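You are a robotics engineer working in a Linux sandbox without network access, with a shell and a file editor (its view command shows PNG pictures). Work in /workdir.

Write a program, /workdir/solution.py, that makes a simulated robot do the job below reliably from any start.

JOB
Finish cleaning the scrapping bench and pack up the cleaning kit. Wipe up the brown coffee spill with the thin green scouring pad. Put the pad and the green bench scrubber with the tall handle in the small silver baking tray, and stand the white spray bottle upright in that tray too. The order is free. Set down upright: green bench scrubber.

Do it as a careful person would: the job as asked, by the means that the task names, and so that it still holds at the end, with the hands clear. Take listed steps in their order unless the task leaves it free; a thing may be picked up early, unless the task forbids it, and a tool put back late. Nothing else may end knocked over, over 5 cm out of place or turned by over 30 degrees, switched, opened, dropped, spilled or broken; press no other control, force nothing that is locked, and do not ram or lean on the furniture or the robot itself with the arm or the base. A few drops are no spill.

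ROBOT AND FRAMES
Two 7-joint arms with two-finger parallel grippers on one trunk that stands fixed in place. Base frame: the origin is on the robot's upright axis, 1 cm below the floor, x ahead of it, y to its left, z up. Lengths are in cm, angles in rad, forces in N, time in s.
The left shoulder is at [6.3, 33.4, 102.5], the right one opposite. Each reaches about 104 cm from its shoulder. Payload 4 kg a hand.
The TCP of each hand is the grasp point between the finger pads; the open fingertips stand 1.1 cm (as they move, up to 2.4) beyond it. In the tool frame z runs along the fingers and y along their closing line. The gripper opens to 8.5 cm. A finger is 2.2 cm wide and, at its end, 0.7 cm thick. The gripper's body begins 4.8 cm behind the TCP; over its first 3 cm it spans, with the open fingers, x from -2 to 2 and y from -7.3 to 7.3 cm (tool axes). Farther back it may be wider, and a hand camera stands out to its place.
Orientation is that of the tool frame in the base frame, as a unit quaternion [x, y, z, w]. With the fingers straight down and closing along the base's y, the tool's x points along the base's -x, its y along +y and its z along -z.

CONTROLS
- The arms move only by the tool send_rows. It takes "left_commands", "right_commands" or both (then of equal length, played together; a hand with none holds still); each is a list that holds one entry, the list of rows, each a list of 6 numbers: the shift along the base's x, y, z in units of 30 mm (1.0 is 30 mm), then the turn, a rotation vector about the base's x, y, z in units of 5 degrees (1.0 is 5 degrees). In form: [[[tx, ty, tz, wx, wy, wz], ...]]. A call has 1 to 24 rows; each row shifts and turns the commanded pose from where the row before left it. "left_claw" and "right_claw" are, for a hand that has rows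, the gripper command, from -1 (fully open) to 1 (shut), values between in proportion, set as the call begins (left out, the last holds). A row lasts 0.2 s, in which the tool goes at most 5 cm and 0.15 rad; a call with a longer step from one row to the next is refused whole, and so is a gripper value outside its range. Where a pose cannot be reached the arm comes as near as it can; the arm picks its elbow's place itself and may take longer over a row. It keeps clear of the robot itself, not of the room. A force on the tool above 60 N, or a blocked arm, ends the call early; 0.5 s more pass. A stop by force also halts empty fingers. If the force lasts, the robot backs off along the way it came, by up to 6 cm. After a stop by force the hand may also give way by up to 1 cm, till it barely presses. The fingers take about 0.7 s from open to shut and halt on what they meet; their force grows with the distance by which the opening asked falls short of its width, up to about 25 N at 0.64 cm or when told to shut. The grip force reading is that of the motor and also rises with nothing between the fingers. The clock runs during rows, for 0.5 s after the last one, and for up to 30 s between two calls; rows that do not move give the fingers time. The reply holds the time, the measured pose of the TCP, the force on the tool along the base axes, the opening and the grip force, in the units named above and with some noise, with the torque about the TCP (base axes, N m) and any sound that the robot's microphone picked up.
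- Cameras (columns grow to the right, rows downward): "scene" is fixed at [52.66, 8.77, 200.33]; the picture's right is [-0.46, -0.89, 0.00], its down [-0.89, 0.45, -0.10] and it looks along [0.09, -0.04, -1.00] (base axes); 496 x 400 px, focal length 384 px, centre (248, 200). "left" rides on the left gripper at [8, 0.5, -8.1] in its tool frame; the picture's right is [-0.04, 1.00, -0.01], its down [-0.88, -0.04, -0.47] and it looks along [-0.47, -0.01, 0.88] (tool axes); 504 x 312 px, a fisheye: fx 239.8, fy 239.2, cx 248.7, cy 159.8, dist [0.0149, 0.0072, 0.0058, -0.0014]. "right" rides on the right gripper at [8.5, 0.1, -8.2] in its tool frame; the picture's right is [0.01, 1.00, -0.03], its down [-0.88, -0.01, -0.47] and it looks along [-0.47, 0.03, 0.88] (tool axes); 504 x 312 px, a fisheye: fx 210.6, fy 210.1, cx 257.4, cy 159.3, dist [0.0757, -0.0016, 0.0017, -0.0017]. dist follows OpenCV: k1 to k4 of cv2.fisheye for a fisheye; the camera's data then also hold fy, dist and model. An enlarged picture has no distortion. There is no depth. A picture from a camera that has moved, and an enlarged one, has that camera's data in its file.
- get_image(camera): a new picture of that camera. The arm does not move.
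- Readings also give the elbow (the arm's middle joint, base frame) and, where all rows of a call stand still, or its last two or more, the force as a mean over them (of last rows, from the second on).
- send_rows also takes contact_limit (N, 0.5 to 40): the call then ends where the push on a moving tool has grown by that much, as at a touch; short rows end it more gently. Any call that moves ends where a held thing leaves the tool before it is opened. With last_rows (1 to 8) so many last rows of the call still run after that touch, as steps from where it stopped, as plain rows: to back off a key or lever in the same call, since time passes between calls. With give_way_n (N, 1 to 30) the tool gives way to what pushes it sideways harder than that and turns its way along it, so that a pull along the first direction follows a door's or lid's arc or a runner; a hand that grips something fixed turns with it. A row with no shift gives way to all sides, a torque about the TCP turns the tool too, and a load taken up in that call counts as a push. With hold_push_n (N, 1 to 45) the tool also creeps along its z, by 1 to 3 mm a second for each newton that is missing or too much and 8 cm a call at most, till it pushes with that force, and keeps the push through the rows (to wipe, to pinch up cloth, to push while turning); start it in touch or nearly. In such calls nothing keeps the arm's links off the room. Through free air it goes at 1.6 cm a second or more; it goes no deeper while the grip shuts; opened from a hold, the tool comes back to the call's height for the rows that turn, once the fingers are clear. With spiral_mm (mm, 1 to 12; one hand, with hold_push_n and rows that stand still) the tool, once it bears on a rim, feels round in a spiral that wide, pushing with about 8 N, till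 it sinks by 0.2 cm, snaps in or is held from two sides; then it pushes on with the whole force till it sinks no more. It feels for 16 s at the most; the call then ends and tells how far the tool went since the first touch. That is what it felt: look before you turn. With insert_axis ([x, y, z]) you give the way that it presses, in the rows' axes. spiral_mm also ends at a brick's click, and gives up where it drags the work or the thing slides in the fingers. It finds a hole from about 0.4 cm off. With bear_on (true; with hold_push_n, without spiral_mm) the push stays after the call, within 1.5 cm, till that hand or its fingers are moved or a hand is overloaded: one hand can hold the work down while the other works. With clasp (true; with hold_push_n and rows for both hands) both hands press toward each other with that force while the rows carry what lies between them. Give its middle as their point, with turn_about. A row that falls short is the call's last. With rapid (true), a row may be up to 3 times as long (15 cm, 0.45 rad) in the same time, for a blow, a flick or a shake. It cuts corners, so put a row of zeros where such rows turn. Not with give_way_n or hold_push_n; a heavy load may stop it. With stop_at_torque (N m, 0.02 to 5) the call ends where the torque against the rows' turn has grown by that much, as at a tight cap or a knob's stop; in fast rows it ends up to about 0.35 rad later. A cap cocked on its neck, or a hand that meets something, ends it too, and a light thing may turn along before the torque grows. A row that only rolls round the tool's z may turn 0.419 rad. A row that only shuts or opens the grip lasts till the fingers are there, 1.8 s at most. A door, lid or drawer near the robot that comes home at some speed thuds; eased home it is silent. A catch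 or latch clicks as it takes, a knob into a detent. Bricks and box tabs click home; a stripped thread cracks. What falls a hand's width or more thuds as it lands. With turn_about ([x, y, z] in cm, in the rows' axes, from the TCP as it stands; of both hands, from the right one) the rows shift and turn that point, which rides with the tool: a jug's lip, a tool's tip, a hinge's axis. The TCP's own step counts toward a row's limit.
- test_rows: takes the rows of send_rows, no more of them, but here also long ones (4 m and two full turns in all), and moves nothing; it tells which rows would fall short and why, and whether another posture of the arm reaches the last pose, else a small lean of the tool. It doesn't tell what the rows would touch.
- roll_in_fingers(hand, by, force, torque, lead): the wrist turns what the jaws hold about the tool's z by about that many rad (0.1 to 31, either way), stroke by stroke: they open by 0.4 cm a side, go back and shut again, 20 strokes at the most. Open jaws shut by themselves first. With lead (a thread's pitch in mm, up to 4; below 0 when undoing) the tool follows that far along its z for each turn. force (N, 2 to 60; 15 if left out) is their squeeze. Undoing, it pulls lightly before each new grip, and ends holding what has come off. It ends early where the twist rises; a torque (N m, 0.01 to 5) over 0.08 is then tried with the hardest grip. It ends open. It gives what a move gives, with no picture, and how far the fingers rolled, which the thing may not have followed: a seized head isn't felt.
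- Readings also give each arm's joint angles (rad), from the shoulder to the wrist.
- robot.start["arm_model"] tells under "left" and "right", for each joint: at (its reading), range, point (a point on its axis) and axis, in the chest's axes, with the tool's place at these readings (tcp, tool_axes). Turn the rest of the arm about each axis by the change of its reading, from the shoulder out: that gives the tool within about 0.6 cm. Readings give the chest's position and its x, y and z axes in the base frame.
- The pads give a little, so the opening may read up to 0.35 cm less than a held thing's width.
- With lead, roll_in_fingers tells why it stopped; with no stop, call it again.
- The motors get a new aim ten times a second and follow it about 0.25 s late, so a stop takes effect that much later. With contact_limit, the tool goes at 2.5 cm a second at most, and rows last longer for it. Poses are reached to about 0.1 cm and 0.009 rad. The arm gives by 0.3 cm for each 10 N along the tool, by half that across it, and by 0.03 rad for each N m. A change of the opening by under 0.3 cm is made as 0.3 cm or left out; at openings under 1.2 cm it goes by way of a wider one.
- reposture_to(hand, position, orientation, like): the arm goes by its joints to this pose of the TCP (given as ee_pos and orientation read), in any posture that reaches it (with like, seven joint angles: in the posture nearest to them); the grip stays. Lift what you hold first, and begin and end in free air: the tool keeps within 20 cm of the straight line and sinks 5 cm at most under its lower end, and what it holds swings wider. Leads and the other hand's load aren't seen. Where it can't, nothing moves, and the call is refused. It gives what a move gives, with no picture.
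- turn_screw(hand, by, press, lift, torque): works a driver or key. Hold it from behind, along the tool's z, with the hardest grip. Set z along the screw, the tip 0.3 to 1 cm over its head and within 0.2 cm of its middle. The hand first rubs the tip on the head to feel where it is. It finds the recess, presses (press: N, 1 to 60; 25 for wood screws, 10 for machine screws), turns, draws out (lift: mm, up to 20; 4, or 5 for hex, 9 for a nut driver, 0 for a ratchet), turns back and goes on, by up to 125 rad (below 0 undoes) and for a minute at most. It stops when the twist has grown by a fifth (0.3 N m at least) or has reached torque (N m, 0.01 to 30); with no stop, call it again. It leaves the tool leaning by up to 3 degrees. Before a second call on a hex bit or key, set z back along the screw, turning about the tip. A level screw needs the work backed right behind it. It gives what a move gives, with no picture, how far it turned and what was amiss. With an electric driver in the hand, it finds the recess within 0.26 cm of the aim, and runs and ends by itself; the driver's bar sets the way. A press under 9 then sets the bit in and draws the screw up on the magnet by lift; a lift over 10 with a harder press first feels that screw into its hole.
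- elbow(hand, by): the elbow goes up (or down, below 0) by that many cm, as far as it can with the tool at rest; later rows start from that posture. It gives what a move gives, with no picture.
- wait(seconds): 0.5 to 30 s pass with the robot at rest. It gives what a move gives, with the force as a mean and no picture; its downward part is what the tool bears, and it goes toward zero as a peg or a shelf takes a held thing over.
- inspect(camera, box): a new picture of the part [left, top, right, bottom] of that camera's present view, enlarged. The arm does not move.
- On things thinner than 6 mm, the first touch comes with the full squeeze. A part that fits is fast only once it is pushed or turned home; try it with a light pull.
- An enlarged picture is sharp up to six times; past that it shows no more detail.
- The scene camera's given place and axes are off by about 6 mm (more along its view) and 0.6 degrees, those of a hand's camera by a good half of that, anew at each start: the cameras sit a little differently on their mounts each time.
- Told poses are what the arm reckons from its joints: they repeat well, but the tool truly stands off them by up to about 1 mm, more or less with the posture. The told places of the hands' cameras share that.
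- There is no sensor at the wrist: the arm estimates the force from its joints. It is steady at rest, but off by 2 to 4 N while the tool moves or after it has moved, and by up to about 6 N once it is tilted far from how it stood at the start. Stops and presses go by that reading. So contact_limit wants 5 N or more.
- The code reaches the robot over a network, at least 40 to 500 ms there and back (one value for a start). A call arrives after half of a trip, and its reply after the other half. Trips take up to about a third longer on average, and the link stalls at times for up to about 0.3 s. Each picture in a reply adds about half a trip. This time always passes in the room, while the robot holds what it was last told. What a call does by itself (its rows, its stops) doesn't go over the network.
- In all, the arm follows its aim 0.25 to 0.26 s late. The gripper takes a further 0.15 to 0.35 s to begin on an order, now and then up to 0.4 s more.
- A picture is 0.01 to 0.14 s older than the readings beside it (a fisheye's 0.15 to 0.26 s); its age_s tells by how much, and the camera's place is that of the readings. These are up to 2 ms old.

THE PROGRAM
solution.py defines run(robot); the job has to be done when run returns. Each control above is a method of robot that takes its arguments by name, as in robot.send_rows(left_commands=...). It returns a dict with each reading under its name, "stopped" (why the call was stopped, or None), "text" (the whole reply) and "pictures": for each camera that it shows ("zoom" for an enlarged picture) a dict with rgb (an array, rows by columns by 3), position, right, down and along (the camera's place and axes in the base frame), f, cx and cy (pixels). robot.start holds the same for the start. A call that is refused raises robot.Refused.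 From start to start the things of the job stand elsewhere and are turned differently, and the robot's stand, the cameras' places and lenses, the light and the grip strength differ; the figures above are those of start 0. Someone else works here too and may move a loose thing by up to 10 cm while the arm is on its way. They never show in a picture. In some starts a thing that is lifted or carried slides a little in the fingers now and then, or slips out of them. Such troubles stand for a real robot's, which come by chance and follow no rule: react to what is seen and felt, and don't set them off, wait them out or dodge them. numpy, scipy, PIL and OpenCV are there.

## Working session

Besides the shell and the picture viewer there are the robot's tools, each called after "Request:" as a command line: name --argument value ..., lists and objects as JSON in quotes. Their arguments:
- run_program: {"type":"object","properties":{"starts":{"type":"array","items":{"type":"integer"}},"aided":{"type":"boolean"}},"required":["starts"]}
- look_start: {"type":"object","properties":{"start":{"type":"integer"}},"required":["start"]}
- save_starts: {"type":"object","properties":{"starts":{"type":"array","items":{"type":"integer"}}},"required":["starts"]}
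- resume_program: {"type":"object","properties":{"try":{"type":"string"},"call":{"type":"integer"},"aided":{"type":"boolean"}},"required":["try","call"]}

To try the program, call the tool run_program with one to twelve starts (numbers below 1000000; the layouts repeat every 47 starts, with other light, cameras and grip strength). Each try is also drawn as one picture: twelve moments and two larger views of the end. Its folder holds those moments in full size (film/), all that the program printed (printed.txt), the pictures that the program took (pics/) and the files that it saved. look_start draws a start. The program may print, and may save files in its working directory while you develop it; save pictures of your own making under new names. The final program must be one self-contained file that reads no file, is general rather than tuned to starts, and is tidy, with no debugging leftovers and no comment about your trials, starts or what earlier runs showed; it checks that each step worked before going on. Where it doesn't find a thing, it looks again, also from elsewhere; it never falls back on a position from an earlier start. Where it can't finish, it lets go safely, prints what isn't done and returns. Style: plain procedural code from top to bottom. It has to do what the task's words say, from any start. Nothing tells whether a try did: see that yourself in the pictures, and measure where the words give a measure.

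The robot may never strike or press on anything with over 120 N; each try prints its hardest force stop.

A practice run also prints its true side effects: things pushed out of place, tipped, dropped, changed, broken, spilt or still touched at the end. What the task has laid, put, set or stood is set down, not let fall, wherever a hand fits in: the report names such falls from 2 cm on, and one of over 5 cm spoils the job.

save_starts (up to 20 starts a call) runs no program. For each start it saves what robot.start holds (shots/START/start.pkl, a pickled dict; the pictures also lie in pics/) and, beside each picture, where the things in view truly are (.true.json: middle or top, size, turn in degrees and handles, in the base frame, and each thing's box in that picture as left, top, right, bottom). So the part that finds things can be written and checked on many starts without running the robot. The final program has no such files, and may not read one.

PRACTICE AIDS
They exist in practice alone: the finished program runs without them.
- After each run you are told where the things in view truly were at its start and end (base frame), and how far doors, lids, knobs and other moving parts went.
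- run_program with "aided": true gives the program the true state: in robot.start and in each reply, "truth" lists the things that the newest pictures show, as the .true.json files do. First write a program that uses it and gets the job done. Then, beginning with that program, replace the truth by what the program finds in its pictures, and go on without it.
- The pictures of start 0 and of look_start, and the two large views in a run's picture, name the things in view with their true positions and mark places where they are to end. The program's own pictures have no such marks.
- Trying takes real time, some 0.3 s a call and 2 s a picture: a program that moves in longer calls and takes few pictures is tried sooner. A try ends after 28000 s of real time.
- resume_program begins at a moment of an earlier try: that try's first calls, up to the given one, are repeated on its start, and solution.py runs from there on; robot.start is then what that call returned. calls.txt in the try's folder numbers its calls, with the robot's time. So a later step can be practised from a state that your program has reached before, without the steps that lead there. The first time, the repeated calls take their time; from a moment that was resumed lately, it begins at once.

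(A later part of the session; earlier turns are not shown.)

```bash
    held = tool @ np.linalg.inv(load["grip"])
    slides = [frame(), frame((0, 0, 2.5)), frame((-2.5, 0, 0))] + [frame(rotation=turn("y", by)) for by in (-15, 15)]
    found = max((fit(world, load["name"], tool @ slide @ np.linalg.inv(load["grip"]), views, None) for slide in slides),
                key=lambda fitted: fitted["evidence"])
    world["poses"][load["name"]] = held = found["pose"] if found["match"] > 0.3 else held
    load["grip"] = np.linalg.inv(held) @ tool
    return found["match"] > 0.3


def look(robot, world, needed, also=(), cameras=CAMERAS):
    """Find the needed thing anew, and the others as far as they show."""
    views = take_views(robot, world, cameras)
    found = locate_load(world, views) if world["load"].get("name") == needed else locate(world, needed, views)
    for name in also:
        if name != needed:
            locate(world, name, views)
    require(found, f"the {needed} is out of sight")


def survey(robot, world):
    """With the arms out of the way, find everything anew; from other lookouts where something is missing."""
    for side in (None, 40, 0, 110):
        stand_back(robot, world, side)
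        views = take_views(robot, world)
        missing = [name for name in PARTS if not locate(world, name, views)]
        if len(missing) < len(PARTS):
            world["poses"]["bench"] = find_edge(world, views)
            missing += [] if locate(world, "tray", views) else ["tray"]
            if world["spill"] is None:
                world["spill"] = find_spill(world, views)
            else:
                brown, shown = brownness(world, views, world["spill"])
                world["spill"] = world["spill"][(brown > 0.12) | ~shown]
            missing += ["spill"] if world["spill"] is None else []
        if not missing:
            break
    if side is not None:
        stand_back(robot, world, LOOKOUT_SIDE)
    return missing

EOF
cat > src/60_places.py <<'EOF'

# ---------------------------------------------------------------- where things can stand

def extent(name, spots, direction):
    """How far a foot reaches from its middle along a bearing."""
    return (np.abs(heading(spots[..., 2] - direction)[..., :2]) * FEET[name]).sum(-1)


def foot_gap(name, spots, other, other_spots):
    directions = [owner[..., 2] + by for owner in (spots, other_spots) for by in (0, 90)]
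    return np.max([np.abs(((spots - other_spots) * heading(direction)).sum(-1)) - extent(name, spots, direction)
                   - extent(other, other_spots, direction) for direction in directions], axis=0)


def offsets_from(pose, spots):
    """How far the spots lie along the x and the y of a level pose."""
    return (spots[..., :2] - pose[:2, 3]) @ pose[:2, :2]


def wall_gaps(world, name, spots):
    """The gaps between a foot in the tray and the tray's nearer end and side."""
    tray = world["poses"]["tray"]
    extents = np.stack([extent(name, spots, spot_of(tray)[2] + by) for by in (0, 90)], -1)
    return TRAY_ROOM - np.abs(offsets_from(tray, spots)) - extents


def over_tray(world, pose):
    tray = world["poses"].get("tray")
    return tray is not None and bool(np.all(np.abs(offsets_from(tray, spot_of(pose))) < TRAY_ROOM))


def packed(world, name):
    """Whether a thing stands level on the tray's floor."""
    pose = world["poses"][name]
    return lean(pose) < 3.5 and wall_gaps(world, name, spot_of(pose)).min() > -0.8


def packing_cost(world, name, spots):
    """How tight these spots in the tray are, with the best places for the things that are still to come."""
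    def tightness(thing, at):
        cost = unease(wall_gaps(world, thing, at), 2.5).sum(-1)
        return cost + sum(unease(foot_gap(thing, at, other, spot_of(world["poses"][other])), 2.5) for other in there)

    there = [other for other in PARTS if other != name and over_tray(world, world["poses"][other])]
    coming = [other for other in PARTS if other != name and other not in there]
    choices = combinations(*[np.arange(18)] * len(coming))
    layout = {name: spots[:, None], **{other: along_walls(world, other, [1.2])[choice, 0]
                                       for other, choice in zip(coming, choices)}}
    cost = sum(tightness(thing, at) for thing, at in layout.items())
    cost = cost + sum(unease(foot_gap(one, layout[one], other, layout[other]), 2.5)
                      for one in layout for other in layout if one < other)
    return 2 * cost.min(1)


def along_walls(world, name, margins):
    """Spots in the tray's corners, by its walls and in its middle, lengthwise and crosswise, at each margin."""
    tray = world["poses"]["tray"]
    end, side, crosswise, end_margin, side_margin = combinations((-1, 0, 1), (-1, 0, 1), (0, 1), margins, margins)
    x = end * (TRAY_ROOM[0] - np.take(FEET[name], crosswise) - end_margin)
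    y = side * (TRAY_ROOM[1] - np.take(FEET[name], 1 - crosswise) - side_margin)
    return spot_of(tray @ frame(np.column_stack([x, y, 0 * x]), turn("z", 90 * crosswise[:, None]))).reshape(18, -1, 3)


def tray_places(world, name):
    """Poses for a thing in the tray, each either way round, and their costs."""
    spots = along_walls(world, name, [0.5, 0.8, 1.1, 1.4, 1.8, 2.4])
    costs = packing_cost(world, name, spots.reshape(-1, 3)).reshape(spots.shape[:2])
    chosen = cheapest(costs.min(1), 12)
    spots = spots[chosen, costs.argmin(1)[chosen]]
    return on_bench(world, np.vstack([spots, spots + 180 * UP]), TRAY_FLOOR), np.tile(costs.min(1)[chosen], 2)


def on_edge_grid(world, depths, yaws, step):
    """Poses at these depths behind the bench's edge, all along the stretch of it where the work is."""
    depth, sideways, yaw = combinations(depths, np.arange(*world["stretch"], step), yaws)
    poses = world["poses"]["bench"] @ frame(np.column_stack([depth, sideways, 0 * yaw]), turn("z", yaw[:, None]))
    return on_bench(world, spot_of(poses))


def bench_places(world, name):
    """Free poses on the bench, off the pad's way and handy for both arms, and their costs."""
    poses = on_edge_grid(world, np.arange(13, 50, 6), np.arange(0, 360, 30), 6)
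    spots = spot_of(poses)
    costs = sum(unease(foot_gap(name, spots, other, spot_of(world["poses"][other])) - 2, 12)
                for other in FEET if other != name)
    if not packed(world, "pad"):
        pad, bench = spot_of(world["poses"]["pad"]), world["poses"]["bench"]
        via = world["spill"].mean(0) if len(world["spill"]) else pad
        way = dense([pad, via, via - offsets_from(bench, via)[0] * bench[:3, 0]], 3.0)
        costs += unease(length((spots[:, None] - way)[..., :2]).min(1) - 15, 15)
    costs += sum(((length(poses[:, :3, 3] - arm["shoulder"]) - 75) / 12) ** 2 for arm in world["arms"].values())
    costs += np.abs(wrap(spots[:, 2] - bearing(spots))) / 60 + RANDOM.uniform(0, 3, len(spots))
    chosen = cheapest(costs, 60)
    return poses[chosen], costs[chosen]

EOF
cat > src/65_slide.py <<'EOF'

# ---------------------------------------------------------------- sliding the pad

def dense(corners, step):
    """Evenly spaced spots along a line through the corners."""
    corners = np.array(corners)
    marks = np.append(0, np.cumsum(length(np.diff(corners, axis=0) * (1, 1, 0.1)) + 1e-6))
    spaced = np.linspace(0, marks[-1], int(marks[-1] / step) + 2)
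    return np.column_stack([np.interp(spaced, marks, values) for values in corners.T])


def pad_tightness(world, spots):
    """The cost of how near the pad comes, at these spots, to other things and to the bench's edge."""
    if over_tray(world, world["poses"]["pad"]):
        cost = unease(wall_gaps(world, "pad", spots).min(-1), 1.0)
    else:
        depth = offsets_from(world["poses"]["bench"], spots)[..., 0]
        cost = unease(depth - 1.0, 4.0) + unease(60 - depth - FEET["pad"][0], 2.0)
        cost += unease(foot_gap("pad", spots, "tray", spot_of(world["poses"]["tray"])), 5.0)
    return cost + sum(unease(foot_gap("pad", spots, name, spot_of(world["poses"][name])), 9.0) for name in TALL)


def pad_route(world, goals, costs):
    """The corners of a clear way for the pad to one of the goal spots. It turns only while it slides."""
    start = spot_of(world["poses"]["pad"])
    chosen = np.resize(cheapest(costs + length((goals - start)[:, :2]) / 5, 80), 240)
    goals = np.column_stack([goals[chosen, :2], start[2] + wrap(goals[chosen, 2] - start[2], 180), costs[chosen]])

    def costs_along(routes):
        return pad_tightness(world, np.linspace(routes[:, :-1, :3], routes[:, 1:, :3], 9, axis=2))

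    def cost_of(routes):
        legs, turns = length(np.diff(routes[..., :2], axis=1)), np.abs(np.diff(routes[..., 2], axis=1))
        each = legs * (1 + costs_along(routes).mean(2)) / 5 + turns / 25 + np.maximum(turns - 3 - 2.2 * legs, 0) / 2
        return each.sum(1) + routes[:, -1, 3]

    spread = np.outer((0, 1, 1, 0), (8, 8, 20, 0))
    routes = np.linspace(np.append(start, 0), goals, 4, axis=1)
    routes[80:] += 1.5 * spread * RANDOM.standard_normal(routes[80:].shape)
    routes, _ = improve(cost_of, routes, spread, rounds=16, keep=60)
    return routes[0, :, :3] if no_worse_between(costs_along(routes[:1]).ravel(), 12) else None


def fingers_on_pad(pad, tools, width):
    """Where the middle between the fingertips is, and how far the outer one lies inside the pad's rim."""
    tips = placed(tools, [(0, side * (width / 2 + 0.5), fingertip(width)) for side in (-1, 1)])
    tips = tips - np.sign(tools[:, None, 2, :1].round(1)) * 1.1 * tools[:, None, :3, 0]
    return tips.mean(1), (FEET["pad"] - np.abs(offsets_from(pad, tips))).min((1, 2))


def sliding_costs(world, hand, joints, tools, width, route):
    """For fingers that rest on the pad: for how many spots of its route they can stay, and at what mean cost."""
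    motions = on_bench(world, route) @ np.linalg.inv(on_bench(world, route[0]))
    costs = along(world, hand, joints, motions @ tools[:, None], width, ["pad", "bench"])[1]
    middles = placed(motions, fingers_on_pad(world["poses"]["pad"], tools, width)[0]).swapaxes(0, 1)
    borne = offsets_from(world["poses"]["bench"], middles)[..., 0] > 1.3
    usable = np.cumprod((costs < 18) & borne, axis=1)
    return usable.sum(1), (costs * usable).sum(1) / np.maximum(usable.sum(1), 1)


def plan_press(world, route):
    """The best way to put two fingertips on the pad for its route, or None."""
    pad, plans = world["poses"]["pad"], []
    places = np.array([(0, 0), (2.5, 0), (-2.5, 0), (0, 2.2), (0, -2.2)])
    azimuth, pitch, place = combinations(np.arange(0, 360, 15), (33, 40, 50, 62, 75, 90), np.arange(len(places)))
    points = placed(pad, np.column_stack([places[place], np.full(len(place), PAD_THICKNESS)]))
    for hand, width in zip(*combinations(HANDS, (8.0, 4.5))):
        tools = frame(rotation=aim(spot_of(pad)[2] + azimuth, pitch))
        tools = shifted(tools, points - fingers_on_pad(pad, tools, width)[0])
        liking = ((90 - pitch) / 35) ** 2 + 0.7 * length(places[place]) + (8 - width) * (0.3 + np.ptp(route[:, 2]) / 40)
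        fitting = np.flatnonzero(fingers_on_pad(pad, tools, width)[1] > 1.6)
        joints, costs = stance(world, hand, shifted(tools[fitting], HOVER * UP), width, ["pad"])
        costs += liking[fitting] + np.abs(joints - joints_now(world, hand)).max(1)
        chosen = cheapest(costs, 100)
        if len(chosen):
            tools = tools[fitting[chosen]]
            lasts, mean = sliding_costs(world, hand, joints[chosen], tools, width, route)
            totals = costs[chosen] + mean + 10 * (1 - lasts / len(route)) + BLOCKED * (lasts < 2)
            plans += [{"cost": totals[best], "hand": str(hand), "width": width, "joints": joints[chosen[best]],
                       "tool": tools[best], "lasts": lasts[best]} for best in cheapest(totals, 1)]
    return min(plans, key=lambda plan: plan["cost"], default=None)


def press_pad(robot, world, plan):
    """Put the fingertips on the pad; tells whether it still lay where the plan had it."""
    hand, before = plan["hand"], world["poses"]["pad"]
    lift_fingers(robot, world)
    if abs(opening(world, hand) - plan["width"]) > 0.3:
        set_jaws(robot, world, hand, plan["width"])
    reach_out(robot, world, hand, plan["joints"])
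    look(robot, world, "pad", FEET)
    tool = shifted(plan["tool"], (world["poses"]["pad"] - before)[:3, 3])
    if apart(tool, plan["tool"]) > 2 or fingers_on_pad(world["poses"]["pad"], tool[None], plan["width"])[1][0] < 1:
        return False
    world["pressing"] = hand
    touch_down(robot, world, hand, tool, 6)
    return True


def drag(robot, world, corners):
    """Slide the pad along the first stretch of a way; tells whether a hand has room for that."""
    route, hand, lasts = dense(corners, 3.0), world["pressing"], 0
    if hand:
        tools, width = tool_now(world, hand)[None], opening(world, hand)
        if fingers_on_pad(world["poses"]["pad"], tools, width)[1][0] > 1.0:
            lasts = sliding_costs(world, hand, joints_now(world, hand)[None], tools, width, route)[0][0]
    if lasts < min(len(route), 3):
        plan = plan_press(world, route)
        if plan is None or not press_pad(robot, world, plan):
            return plan is not None
        hand, lasts = plan["hand"], plan["lasts"]
    poses = on_bench(world, dense(route[:lasts], SLIDE_STEP)[:int(STROKE / SLIDE_STEP)])
    path, before = poses[1:] @ np.linalg.inv(poses[0]) @ tool_now(world, hand), world["poses"]["pad"]
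    follow(robot, world, hand, path)
    world["poses"]["pad"] = expected = poses[-1] @ np.linalg.inv(poses[0]) @ before
    look(robot, world, "pad", cameras=("scene", hand))
    if length((world["poses"]["pad"] - expected)[:2, 3]) > 0.3 + 0.3 * length((expected - before)[:2, 3]):
        lift_fingers(robot, world)
    return True


def slide_pad(robot, world, places, tolerance):
    """Slide the pad to one of the places, stroke by stroke; what stands in its way is set aside."""
    poses, costs = places(world, "pad")
    for _ in range(16):
        goals, spot = spot_of(poses), spot_of(world["poses"]["pad"])
        require(np.any(costs < BLOCKED), "there is no place to slide the pad to")
        near = (length((goals - spot)[:, :2]) < tolerance) & (np.abs(wrap(goals[:, 2] - spot[2], 180)) < 8)
        if np.any(near & (costs < costs.min() + 25)):
            return
        corners = pad_route(world, goals, costs)
        if corners is None or not drag(robot, world, corners):
            way = dense([spot, goals[costs.argmin()]] if corners is None else corners, 3.0)
            nearest = min(TALL, key=lambda name: foot_gap("pad", way, name, spot_of(world["poses"][name])).min())
            carry(robot, world, nearest, bench_places)
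            poses, costs = places(world, "pad")
    raise RuntimeError("the pad does not follow the fingers")


def over_spill(world, name):
    """Poses at which the pad covers the spill, and their costs."""
    offsets = np.column_stack(combinations(np.arange(-4, 5, 2), np.arange(-4, 5, 2), np.arange(0, 180, 15)))
    spots = (world["spill"].min(0) + world["spill"].max(0)) / 2 + offsets
    poses = on_bench(world, spots)
    bare = (np.abs(placed(np.linalg.inv(poses), world["spill"])[..., :2]) - FEET[name]).max((1, 2))
    return poses, 6 * np.maximum(bare + 1.0, 0) ** 2 + length(offsets[:, :2]) / 2 + pad_tightness(world, spots)


def wipe_spill(robot, world):
    """Rub the pad to and fro over the spill, then draw it off so that the cameras see what is left."""
    slide_pad(robot, world, over_spill, 1.3)
    middle = spot_of(world["poses"]["pad"])
    rubs = middle + np.linspace(1, 0, 9)[:, None, None] * RUBBING @ turn("z", middle[2]).T
    roomy = pad_tightness(world, rubs) < max(pad_tightness(world, middle), 5.0) + 0.1
    corners = rubs[roomy.argmax(0), np.arange(len(RUBBING))]
    for way in (corners[:3], corners[3:]):
        spot = spot_of(world["poses"]["pad"])
        way[:, 2] = spot[2] + wrap(middle[2] - spot[2], 180)
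        require(drag(robot, world, np.vstack([spot, way])), "no hand has room to rub")
    slide_pad(robot, world, edge_places, 0.6)

EOF
cat > src/70_pad.py <<'EOF'

# ---------------------------------------------------------------- putting the pad in the tray

def pinch_grip(roll):
    """The tool's pose in the pad's frame when the jaws hold one end of it by its faces."""
    return frame((1.0 - FEET["pad"][0], 0, PAD_THICKNESS / 2), aim(0, 0, roll))


def laying_path(roll):
    """Tool poses in the frame of the laid pad: its far edge comes down, then the lower finger lets its near edge down."""
    def sloping(slope):
        return frame((FEET["pad"][0], 0, 0), turn("y", slope)) @ frame((-FEET["pad"][0], 0, 0))

    slope = np.linspace(50, 7, 16)
    pitch, under = np.interp(slope, (7, 28), (60, 50)), np.interp(slope, (7, 50), (1.3, 3.3))
    rotation, lifted_side = aim(0, pitch, roll), aim(0, pitch)[:, :, 0]
    near_edge = placed(sloping(slope[:, None]), [(-FEET["pad"][0], 0, 0)])[:, 0]
    letting = near_edge + (under - fingertip(LAYING_WIDTH))[:, None] * rotation[:, :, 2] + LAYING_WIDTH / 2 * lifted_side
    touching, out = sloping(50) @ pinch_grip(roll), frame(letting[-1] - (1.5, 0, 0), rotation[-1])
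    return np.array([shifted(touching, HOVER * UP), touching, *frame(letting, rotation), out, shifted(out, (-1, 0, 6))])


def plan_laying(world, hand, roll, places):
    """The cost, the joint angles over it and the pose of the best of the places to lay the pad at."""
    poses, costs = places
    paths = poses[:, None] @ laying_path(roll)[[0, 1, 7, 12, 17, 18, 19]]
    joints, _ = stance(world, hand, paths[:, 0], LAYING_WIDTH, ["pad"])
    costs = costs + along(world, hand, joints, paths, LAYING_WIDTH, ["pad", "bench"])[1].max(1)
    best = np.argmin(costs + 2 * bool(world["load"]) * np.abs(joints - joints_now(world, hand)).max(1))
    return {"cost": costs[best], "joints": joints[best], "pose": poses[best]}


def plan_pinches(world, poses):
    """For each pose of the pad at the bench's edge, the best way to pinch it there."""
    places, options = tray_places(world, "pad"), []
    require(len(places[0]), "the tray has no room for the pad")
    for hand, roll in zip(*combinations(HANDS, (90, -90))):
        tools = poses @ pinch_grip(roll)
        joints, costs = stance(world, hand, backed(tools, 7.0), PINCH_WIDTH)
        paths = np.stack([tools, shifted(tools, 10 * UP)], 1)
        costs += along(world, hand, joints, paths, PINCH_WIDTH, ["pad"])[1].max(1)
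        options.append((costs + plan_laying(world, hand, roll, places)["cost"], str(hand), roll, joints))
    return [min(({"cost": costs[index], "hand": hand, "roll": roll, "joints": joints[index]}
                 for costs, hand, roll, joints in options), key=lambda plan: plan["cost"]) for index in range(len(poses))]


def edge_places(world, name):
    """Poses at which one end of the pad juts out over the bench's edge, and their costs."""
    poses = on_edge_grid(world, PAD_BEHIND_EDGE, np.arange(-30, 31, 10), 3)
    slant = wrap(spot_of(poses)[:, 2] - spot_of(world["poses"]["bench"])[2])
    costs = np.array([plan["cost"] for plan in plan_pinches(world, poses)])
    return poses, costs + (slant / 20) ** 2 + pad_tightness(world, spot_of(poses))


def pad_from_edge(world):
    """The pad's pose, taken with its x away from the bench's edge."""
    pad = world["poses"]["pad"]
    return pad @ frame(rotation=turn("z", 180 * (pad[:3, 0] @ world["poses"]["bench"][:3, 0] < 0)))


def pinch_pad(robot, world):
    """Take the pad by the end that juts out, and lift it in over the bench."""
    plan = plan_pinches(world, pad_from_edge(world)[None])[0]
    require(plan["cost"] < BLOCKED, "no hand can pinch the pad")
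    hand, grip = plan["hand"], pinch_grip(plan["roll"])
    lift_fingers(robot, world)
    set_jaws(robot, world, hand, PINCH_WIDTH)
    reach_out(robot, world, hand, plan["joints"])
    look(robot, world, "pad")
    tool = pad_from_edge(world) @ grip
    require(apart(backed(tool, 7.0), tool_now(world, hand)) < 2.5, "the pad has moved")
    move(robot, world, hand, backed(tool, 2.5), step=1.0)
    move(robot, world, hand, tool, step=0.5, contact_limit=9)
    if not shut_on(robot, world, hand, "pad", pad_from_edge(world)):
        set_jaws(robot, world, hand, PINCH_WIDTH)
        move(robot, world, hand, backed(tool, 7.0))
        raise RuntimeError("the jaws missed the pad")
    world["load"]["roll"] = plan["roll"]
    move(robot, world, hand, shifted(tool_now(world, hand), 9 * UP), step=1.0)
    move(robot, world, hand, shifted(backed(tool_now(world, hand), -4.0), UP))


def lay_pad(robot, world):
    """Lay the pinched pad down in the tray."""
    load, hand = world["load"], world["load"]["hand"]
    for attempt in range(4):
        require(holding(world), "the pad slipped out of the fingers")
        look(robot, world, "pad", FEET)
        plan = plan_laying(world, hand, load["roll"], tray_places(world, "pad"))
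        require(plan["cost"] < BLOCKED, "the hand has no room to lay the pad down")
        path = plan["pose"] @ laying_path(load["roll"])
        if apart(path[0], tool_now(world, hand)) < 2.5:
            break
        require(attempt < 3, "the pad does not come to rest over its place")
        travel(robot, world, hand, plan["joints"])
    off_grip = np.linalg.inv(pinch_grip(load["roll"])) @ load["grip"]
    move(robot, world, hand, path[0] @ off_grip, step=1.0)
    move(robot, world, hand, shifted(path[1] @ off_grip, 0.1 * UP), step=0.5, contact_limit=8)
    world["load"], world["poses"]["pad"] = {}, plan["pose"]
    follow(robot, world, hand, between(tool_now(world, hand), path[2] @ off_grip, 4), LAYING_WIDTH)
    follow(robot, world, hand, path[3:-2] @ between(off_grip, frame(), len(path) - 5))
    move(robot, world, hand, path[-2], step=0.4)
    move(robot, world, hand, path[-1], step=1.0)


def pack_pad(robot, world):
    if over_tray(world, world["poses"]["pad"]):
        slide_pad(robot, world, tray_places, 0.6)
    else:
        slide_pad(robot, world, edge_places, 0.8)
        pinch_pad(robot, world)
        lay_pad(robot, world)

EOF
cat > src/62_carry.py <<'EOF'

# ---------------------------------------------------------------- carrying the scrubber and the bottle

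def grips_for(name):
    """Tool poses in a thing's frame from which to hold it, and their costs."""
    if name == "bottle":
        azimuth, height, pitch, costs = np.array([(angle, *hold[2:]) for hold in NECK_HOLDS
                                                  for angle in np.arange(-180, 180, 7.5)
                                                  if hold[0] <= abs(angle) <= hold[1]]).T
        return backed(frame(height[:, None] * UP, aim(azimuth, pitch)), 0.7), costs
    azimuth, pitch = combinations(np.arange(0, 360, 10), (15, 30, 45, 58))
    fingers = aim(azimuth, pitch)[:, :, 2]
    closing = np.cross(fingers, HANDLE_AXIS)
    across = length(closing)
    closing /= across[:, None]
    grips = frame(HANDLE_HOLD, np.stack([np.cross(closing, fingers), closing, fingers], -1))
    return backed(grips, 0.4)[across > 0.5], (((pitch - 25) / 25) ** 2 + 4 * (1 - across))[across > 0.5]


def plan_way(world, hand, name, joints, grips, costs, places):
    """Of the holds that these joint angles have on a thing, the best one, with its low way to the best place."""
    poses, place_costs = places
    hold, place = combinations(np.arange(len(grips)), np.arange(len(poses)))
    starts, ends = chain(world["arms"][hand], joints)[2][hold], poses[place] @ grips[hold]
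    costs = costs[hold] + place_costs[place] + np.sqrt(apart(starts, ends))
    chosen = cheapest(costs + stance(world, hand, ends, OPEN, [name])[1], 120)
    chosen = chosen[cheapest(costs[chosen] + stance(world, hand, ends[chosen], OPEN, [name])[1]
                             + stance(world, hand, backed(ends[chosen], RETREAT), OPEN, [name])[1], 24)]
    if not len(chosen):
        return None
    detour = np.repeat([0, 8, 8, 14, 14, 14, 20, 20], len(chosen))[:, None]
    chosen = np.tile(chosen, 8)
    hold, ends, costs = hold[chosen], ends[chosen], costs[chosen]
    upright = on_bench(world, spot_of(starts[chosen] @ np.linalg.inv(grips[hold])), CARRYING_HEIGHT) @ grips[hold]
    lifted = shifted(upright, (starts[chosen] - upright)[:, :3, 3] * (1, 1, 0))
    over = shifted(ends, (lifted - ends)[:, :3, 3] * UP)
    via = shifted(between(lifted, over, 2)[:, 0], detour * heading(RANDOM.uniform(0, 360, len(chosen))))
    ways = np.concatenate([lifted[:, None], between(lifted, via, 9), between(via, over, 9)], 1)
    trail, way_costs = along(world, hand, joints[hold], ways, 3.0, [name])
    skin = placed(ways @ np.linalg.inv(grips[hold])[:, None], world["models"][name]["skin"])
    way_costs += crowding(world, hand, skin, 0.0, [name, "bench", "tray", "pad"])
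    leaving = np.concatenate([ends[:, None], between(ends, backed(ends, RETREAT), 3)], 1)
    costs += way_costs.max(1) + 2 * way_costs.mean(1) + detour[:, 0] / 12
    costs += along(world, hand, trail[:, -1], leaving, OPEN, [name])[1].max(1)
    best = costs.argmin()
    plan = {"cost": costs[best], "hold": hold[best], "stops": [lifted[best], via[best], over[best]], "end": ends[best]}
    return plan if plan["cost"] < BLOCKED else None


def plan_carry(world, name, places):
    """The hand, hold and way that bring a thing to one of the places best, or None."""
    grips, liking = grips_for(name)
    tools, plans = world["poses"][name] @ grips, []
    for hand in HANDS:
        joints, costs = stance(world, hand, backed(tools, STAND_OFF), OPEN)
        trail, entering = along(world, hand, joints, between(backed(tools, STAND_OFF), tools, 4), OPEN, [name])
        costs += liking + entering.max(1) + 3 * np.sqrt(np.abs(joints - joints_now(world, hand)).max(1))
        chosen = cheapest(costs, 50)
        if len(chosen) and len(places[0]):
            plan = plan_way(world, hand, name, trail[chosen, -1], grips[chosen], costs[chosen], places)
            if plan:
                best = chosen[plan["hold"]]
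                plans.append({**plan, "hand": hand, "joints": joints[best], "grip": grips[best]})
    return min(plans, key=lambda plan: plan["cost"], default=None)


def holding(world):
    load = world["load"]
    return bool(load) and opening(world, load["hand"]) > HELD_WIDTHS[load["name"]][0]


def shut_on(robot, world, hand, name, pose):
    """Shut the jaws on a thing at this pose; tells whether they hold it."""
    least, most = HELD_WIDTHS[name]
    if least < set_jaws(robot, world, hand, 0.0) < most:
        world["load"] = {"hand": hand, "name": name, "grip": np.linalg.inv(pose) @ tool_now(world, hand)}
    return bool(world["load"])


def touch_down(robot, world, hand, tool, force):
    """Lower the hand to about this pose, till it bears on something; gives how far above the pose that is."""
    move(robot, world, hand, shifted(tool, 1.3 * UP), step=0.7)
    for _ in range(2):
        move(robot, world, hand, shifted(tool, -1.0 * UP), step=0.25, contact_limit=force)
        above = (tool_now(world, hand) - tool)[2, 3]
        if above < 0.5:
            break
    return above


def let_go(robot, world, hand):
    """Open the jaws round a thing that stands, and draw them back."""
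    world["load"] = {}
    set_jaws(robot, world, hand, min(opening(world, hand) + 2.0, OPEN))
    set_jaws(robot, world, hand, OPEN)
    move(robot, world, hand, backed(tool_now(world, hand), RETREAT), step=1.5)


def pick_up(robot, world, name, places):
    """Close in on a thing in steps, with a look after each since it may have been moved, and grip it."""
    for attempt in range(4):
        plan = plan_carry(world, name, places(world, name))
        require(plan and attempt < 3, f"no hand can take the {name}")
        hand = plan["hand"]
        lift_fingers(robot, world)
        if opening(world, hand) < OPEN - 0.3:
            set_jaws(robot, world, hand, OPEN)
        reach_out(robot, world, hand, plan["joints"])
        look(robot, world, name, FEET)
        if apart(backed(world["poses"][name] @ plan["grip"], STAND_OFF), tool_now(world, hand)) < 2.5:
            break
    stand_off = tool_now(world, hand)
    for distance in (5.0, 0.0):
        clear = move(robot, world, hand, backed(world["poses"][name] @ plan["grip"], distance), step=1.5)
        seen = locate(world, name, take_views(robot, world, ("scene", hand)))
        if not clear or not seen or apart(backed(world["poses"][name] @ plan["grip"], distance), tool_now(world, hand)) > 2.0:
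            move(robot, world, hand, stand_off)
            raise RuntimeError(f"the {name} is not where it was")
    if not shut_on(robot, world, hand, name, world["poses"][name]):
        let_go(robot, world, hand)
        raise RuntimeError(f"the jaws missed the {name}")
    move(robot, world, hand, shifted(tool_now(world, hand), CARRYING_HEIGHT * UP), step=0.7)


def set_down(robot, world, places):
    """Carry the held thing over one of the places, see that it hangs right, and stand it there."""
    load, hand, name = world["load"], world["load"]["hand"], world["load"]["name"]
    for _ in range(7):
        require(holding(world), f"the {name} slipped out of the fingers")
        look(robot, world, name, FEET)
        plan = plan_way(world, hand, name, joints_now(world, hand)[None], load["grip"][None], np.zeros(1),
                        places(world, name))
        require(plan, f"there is no way to carry the {name}")
        if apart(plan["stops"][-1], tool_now(world, hand)) > 2.0:
            all(move(robot, world, hand, stop) for stop in plan["stops"])
            continue
        move(robot, world, hand, plan["stops"][-1], step=0.7)
        if touch_down(robot, world, hand, plan["end"], 5) < 0.7:
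            world["poses"][name] = tool_now(world, hand) @ np.linalg.inv(load["grip"])
            let_go(robot, world, hand)
            return
        move(robot, world, hand, plan["stops"][-1], step=0.7)
    raise RuntimeError(f"the {name} does not come down on its place")


def carry(robot, world, name, places):
    pick_up(robot, world, name, places)
    set_down(robot, world, places)


def pack_tall(robot, world, names):
    """Stand one of these things in the tray or, where no hold allows that, at a handier place on the bench."""
    plans = {name: plan_carry(world, name, tray_places(world, name)) for name in names}
    stuck = [name for name in names if plans[name] is None]
    if len(stuck) < len(names):
        carry(robot, world, next(name for name in names if plans[name]), tray_places)
    else:
        carry(robot, world, RANDOM.choice(stuck), bench_places)

EOF
cat > src/90_run.py <<'EOF'

# ---------------------------------------------------------------- the job

def first_world(start):
    """What is known before anything has been looked for."""
    scene = start["pictures"]["scene"]
    camera, axis = np.array(scene["position"]), np.array(scene["along"])
    middle = camera + axis * (USUAL_BENCH_HEIGHT - camera[2]) / axis[2]
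    return {"readings": start, "arms": {hand: read_arm(start, hand) for hand in HANDS},
            "lookouts": {hand: np.array(start[hand + "_joint angles"]) for hand in HANDS},
            "working": "right", "pressing": None, "load": {},
            "models": {name: build_model(parts) for name, parts in PARTS.items()},
            "greys": {}, "setup": np.append(np.zeros(18), USUAL_BENCH_HEIGHT), "doubt": np.diag(SETUP_SPREAD ** 2),
            "scene camera": camera, "middle": middle + 8 * (UP + heading(bearing(middle))),
            "poses": {"robot": frame()}, "spill": None}


def note_stretch(world):
    """Note the stretch of the bench's edge along which its top is known to be in use for this job."""
    bench = world["poses"]["bench"]
    marks = world.setdefault("marks", [spot_of(world["poses"][name]) for name in FEET]
                             + [world["spill"].mean(0) + side * bench[:3, 1] for side in (-22, 22)])
    sideways = offsets_from(bench, np.array(marks))[:, 1]
    world["stretch"] = sideways.min(), sideways.max()


def free_hands(robot, world):
    """After a trouble, put down what a hand still holds."""
    load = world["load"]
    if not load:
        return
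    hand = load["hand"]
    load["troubles"] = load.get("troubles", 0) + 1
    if holding(world) and load["troubles"] < 3:
        if load["name"] == "pad":
            lay_pad(robot, world)
        else:
            set_down(robot, world, tray_places if load["troubles"] == 1 and packed(world, "pad") else bench_places)
        return
    if holding(world):
        move(robot, world, hand, shifted(tool_now(world, hand), -30 * UP), step=0.5, contact_limit=7)
    let_go(robot, world, hand)


def left_to_do(world):
    undone = ["spill"] if len(world["spill"]) else []
    return undone + [name for name in ("pad", *TALL) if not packed(world, name)]


def run(robot):
    world = first_world(robot.start)
    undone = ["spill", "pad", *TALL]
    for attempt in range(ROUNDS):
        try:
            free_hands(robot, world)
            stand_back(robot, world, None if "bench" in world["poses"] else LOOKOUT_SIDE)
            missing = survey(robot, world)
            require(not missing, "not found: " + ", ".join(missing))
            note_stretch(world)
            undone = left_to_do(world)
            if not undone or attempt >= ROUNDS - 4:
                break
            if "spill" in undone:
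                wipe_spill(robot, world)
            elif "pad" in undone or not all(len(tray_places(world, name)[0]) for name in undone):
                pack_pad(robot, world)
            else:
                pack_tall(robot, world, undone)
        except (RuntimeError, robot.Refused) as trouble:
            print("Trouble:", trouble)
    for name in undone:
        print("Not done:", "the spill is not wiped up" if name == "spill" else f"the {name} does not stand in the tray")
    if not undone:
        print("Done: the spill is wiped up and the kit stands in the tray.")
EOF
python - <<'EOF'
import sys; sys.path.insert(0,'/workdir/dev')
from ed import *
sub('00_head.py','STROKE = 22.0\n','''RETREAT = 10.0
CARRYING_HEIGHT = 3.8
LOOKOUT_SIDE = 85
ROUNDS = 20
STROKE = 22.0
SLIDE_STEP = 0.28
PINCH_WIDTH = 3.8
LAYING_WIDTH = 4.0
HANDLE_HOLD = np.array([-5.5, 0.0, 16.5])
HANDLE_AXIS = np.array([-0.41, 0.0, 0.91])
HELD_WIDTHS = {"pad": (0.2, 1.4), "scrubber": (1.2, 3.2), "bottle": (1.5, 5.2)}
RUBBING = np.array([(3, 2, 0), (-3, 2, 0), (3, -2, 0), (-3, -2, 0), (3, 0, 0), (-3, 0, 0)])
''')
sub('00_head.py','OTHER = {','TALL = ("bottle", "scrubber")\nOTHER = {')
sub('00_head.py','3), 3.0)\n','3), 3.0)\nSETUP_DRIFT = np.append(0.03 * SETUP_SPREAD[:18], 0.01)\n')
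EOF
cat > mock.py <<'EOF'
"""Kinematic stand-in for the robot with true poses in place of the cameras."""
import sys,glob,time,pickle,traceback
open('/workdir/dev/sol.py','w').write(''.join(open(f).read() for f in sorted(glob.glob('/workdir/dev/src/*.py'))))
import sol as S, util as U, numpy as np
from sol import *
np.set_printoptions(suppress=True,precision=1,linewidth=200)
MODELS={n:build_model(p) for n,p in PARTS.items()}; S.build_model=lambda p:next(MODELS[n] for n in PARTS if PARTS[n] is p)
def layout(i):
    try: L=pickle.load(open('layouts.pkl','rb'))
    except Exception: L={}
    if i not in L:
        s,T=U.shot(i); w=first_world(s); w['setup'][18]=z=T['tray']['foot_top_z'][0]
        for n in FEET: T[n].setdefault('foot_top_z',[z,0]); w['poses'][n]=on_bench(w,spot_of(U.truepose(T,n)))
        v=[make_view(w,c,s['pictures'][c]) for c in CAMERAS]; w['poses']['bench']=find_edge(w,v); sp=find_spill(w,v[:1])
        if sp is None or len(sp)<20: sp=find_spill(w,v)
        L[i]=(w['poses'],sp,z); pickle.dump(L,open('layouts.pkl','wb'))
    return L[i]
class Robot:
    class Refused(Exception): pass
    def __init__(s,i,jit=0):
        s.start,_=U.shot(i); s.r={k:v for k,v in s.start.items() if k!='pictures'}; s.r['stopped']=None
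        P,s.spill,s.z=layout(i); s.P=dict(P); s.arms={h:read_arm(s.start,h) for h in HANDS}; s.held=None; s.log=[]; s.pics=0; s.worst={}
        if jit:
            g=np.random.default_rng(jit*100+i)
            for n in PARTS:
                for _ in range(99):
                    sp=spot_of(s.P[n])+g.uniform(3,10)*heading(g.uniform(0,360))+g.uniform(-180,180)*UP; d=offsets_from(P['bench'],sp)[0]
                    if min(foot_gap(n,sp,o,spot_of(s.P[o])) for o in FEET if o!=n)>2 and 10<d<58-extent(n,sp,spot_of(P['bench'])[2]) and length((s.spill-sp)[:,:2]).min()>10 and min(length((sp-a['shoulder'])[:2]) for a in s.arms.values())<97:
                        s.P[n]=frame([*sp[:2],s.z],turn('z',sp[2])); break
    def put(s,h,q):
        old=frame(s.r[h+'_ee_pos'],Rotation.from_quat(s.r[h+'_orientation']).as_matrix()); T=chain(s.arms[h],q)[2]; w=min(s.r[h+'_width'],8.5)
        s.r.update({h+'_joint angles':q,h+'_ee_pos':T[:3,3],h+'_orientation':Rotation.from_matrix(T[:3,:3]).as_quat()})
        if s.held and s.held[0]==h: s.P[s.held[1]]=T@s.held[2]
        elif s.onpad(old,w) and s.onpad(T,w):
            a=spot_of(s.P['pad']); b=spot_of(T@np.linalg.inv(old)@s.P['pad']); d=b-a; d[2]=wrap(d[2]); b=a+d*(.93,.93,.75 if w>6 else .5)
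            s.P['pad']=frame([*b[:2],s.P['pad'][2,3]],turn('z',b[2])); s.spill=s.spill[(np.abs(offsets_from(s.P['pad'],s.spill))>(7,4.5)).any(1)]; s.dragged=getattr(s,'dragged',0)+length(d[:2])
            g=min(foot_gap('pad',b,o,spot_of(s.P[o])) for o in FEET if o!='pad'); s.worst['slide']=min(s.worst.get('slide',9),g)
        c,r=balls(s.arms[h],q,w)
        if s.held and s.held[0]==h: k=placed(s.P[s.held[1]],MODELS[s.held[1]]['points'][::5]); c=np.vstack([c,k]); r=np.r_[r,np.zeros(len(k))]
        for n in TALL:
            if (s.held and s.held[1]==n) or length(np.cross(placed(s.P[n],[HANDLE_HOLD if n=='scrubber' else (0,0,18.3)])[0]-T[:3,3],T[:3,2]))<1.5: continue
            l=placed(np.linalg.inv(s.P[n]),c); g=min((length(np.maximum(np.maximum(lo-l,l-hi),0))-r).min() for lo,hi in np.array(BOXES[n])); s.worst[n[:3]]=min(s.worst.get(n[:3],9),g)
    def onpad(s,T,w):
        m,ins=fingers_on_pad(s.P['pad'],T[None],w); return T[2,2]<-.4 and ins[0]>-.3 and m[0,2]<s.P['pad'][2,3]+1.0
    def send_rows(s,contact_limit=None,**kw):
        h='left' if 'left_commands' in kw else 'right'; s.r=dict(s.r,stopped=None); s.r['t']+=.7
        T=frame(s.r[h+'_ee_pos'],Rotation.from_quat(s.r[h+'_orientation']).as_matrix())
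        if h+'_claw' in kw:
            w=(1-kw[h+'_claw'])*4.25; s.r['t']+=.8
            if w<.1:
                for n,p,ww in (('pad',(6.5,0,.45),.47),('pad',(-6.5,0,.45),.47),('scrubber',HANDLE_HOLD,2.2),('bottle',(0,0,18.3),3)):
                    if length(placed(s.P[n],[p])[0]-T[:3,3])<1.8: s.held=(h,n,np.linalg.inv(T)@s.P[n]); w=ww; g=np.linalg.inv(s.held[2]); s.log.append(f'{n[:3]}:{h[0]}'+('%d'%abs(bearing(g[:3,2])) if n=='bottle' else ''))
            elif s.held and s.held[0]==h:
                n=s.held[1]; s.held=None; sp=spot_of(s.P[n])
                if n=='pad': e=np.sign(-s.P[n][2,0]); sp[:2]=(placed(s.P[n],[(7.5*e,0,0)])[0]-7.5*e*heading(sp[2]))[:2]
                s.P[n]=frame([*sp[:2],s.z+.35*over_tray({'poses':s.P},s.P[n])],turn('z',sp[2]))
            s.r[h+'_width']=w
        for row in np.array(kw[h+'_commands'][0]):
            if length(row[:3])*3>5 or np.radians(length(row[3:])*5)>.15: raise s.Refused('long row')
            T=frame(T[:3,3]+3*row[:3],Rotation.from_rotvec(np.radians(5*row[3:])).as_matrix()@T[:3,:3]); s.r['t']+=.2
            q,miss=settle(s.arms[h],np.array(s.r[h+'_joint angles']),T,3)
            if miss>.3 or (q<s.arms[h]['range'][:,0]).any() or (q>s.arms[h]['range'][:,1]).any(): s.worst['LIMIT']=0
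            s.put(h,q)
            if contact_limit and row[2]<0 and (s.onpad(T,s.r[h+'_width']) if not s.held else s.held[1]!='pad' and s.P[s.held[1]][2,3]<s.z+.35): s.r['stopped']='force'; break
        return s.r
    def reposture_to(s,hand,position,orientation,like):
        s.r=dict(s.r,stopped=None); q=np.array(s.r[hand+'_joint angles']); d=np.abs(like-q).max(); s.r['t']+=.8+2.9*d
        for j in np.linspace(q,like,int(d*25)+2): s.put(hand,j)
        return s.r
def trial(i,jit=0,verbose=False):
    R=Robot(i,jit); S.RANDOM=np.random.default_rng(0); keep={k:getattr(S,k) for k in ('find_edge','find_spill','brownness')}
    def tv(robot,world,cameras=CAMERAS): R.pics+=len(cameras); world['setup'][18]=R.z; R.w=world; return []
    def loc(w,n,v): w['poses'][n]=R.P[n]; return True
    def ll(w,v): l=w['load']; w['poses'][l['name']]=tool_now(w,l['hand'])@np.linalg.inv(l['grip']); return True
    S.take_views=tv; S.locate=loc; S.locate_load=ll; S.find_edge=lambda w,v:R.P['bench']; S.find_spill=lambda w,v:R.spill; S.close_up=lambda *a:[]
    S.brownness=lambda w,v,c:(np.array([len(R.spill) and length(R.spill-x).min()<.1 for x in c],float),np.ones(len(c),bool))
    S.print=lambda *a:(R.log.append(' '.join(map(str,a))[:4 if a[0][:4]=='Done' else 60]),verbose and traceback.print_exc())
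    t=time.process_time()
    try: S.run(R)
    except Exception: traceback.print_exc()
    for k,v in keep.items(): setattr(S,k,v)
    w={'poses':R.P}; gap=min([wall_gaps(w,n,spot_of(R.P[n])).min() for n in PARTS]+[foot_gap(a,spot_of(R.P[a]),b,spot_of(R.P[b])) for a in PARTS for b in PARTS if a<b])
    print(f"{i}/{jit} t{R.r['t']:.0f} cpu{time.process_time()-t:.0f} pics{R.pics} drag{getattr(R,'dragged',0):.0f} gap{gap:.1f}",' '.join(f'{k}{v:.1f}' for k,v in R.worst.items() if v<1.2),'|',' '.join(R.log[:9]),flush=True)
    return R
if __name__=='__main__':
    for jit in eval(sys.argv[2]) if len(sys.argv)>2 else [0]:
        for i in eval(sys.argv[1]): trial(i,jit,len(sys.argv)>3)
EOF
OMP_NUM_THREADS=1 python mock.py [0,3]
```

```text
0/0 t263 cpu6 pics71 drag78 gap1.4  | pad:l bot:l7 scr:l Done
3/0 t282 cpu6 pics69 drag71 gap1.4  | pad:r bot:r22 scr:r Done/workdir/dev/sol.py:1420: RuntimeWarning: Mean of empty slice.
  + [world["spill"].mean(0) + side * bench[:3, 1] for side in (-22, 22)])
numpy/_core/_methods.py:136: RuntimeWarning: invalid value encountered in divide
  ret = um.true_divide(
```

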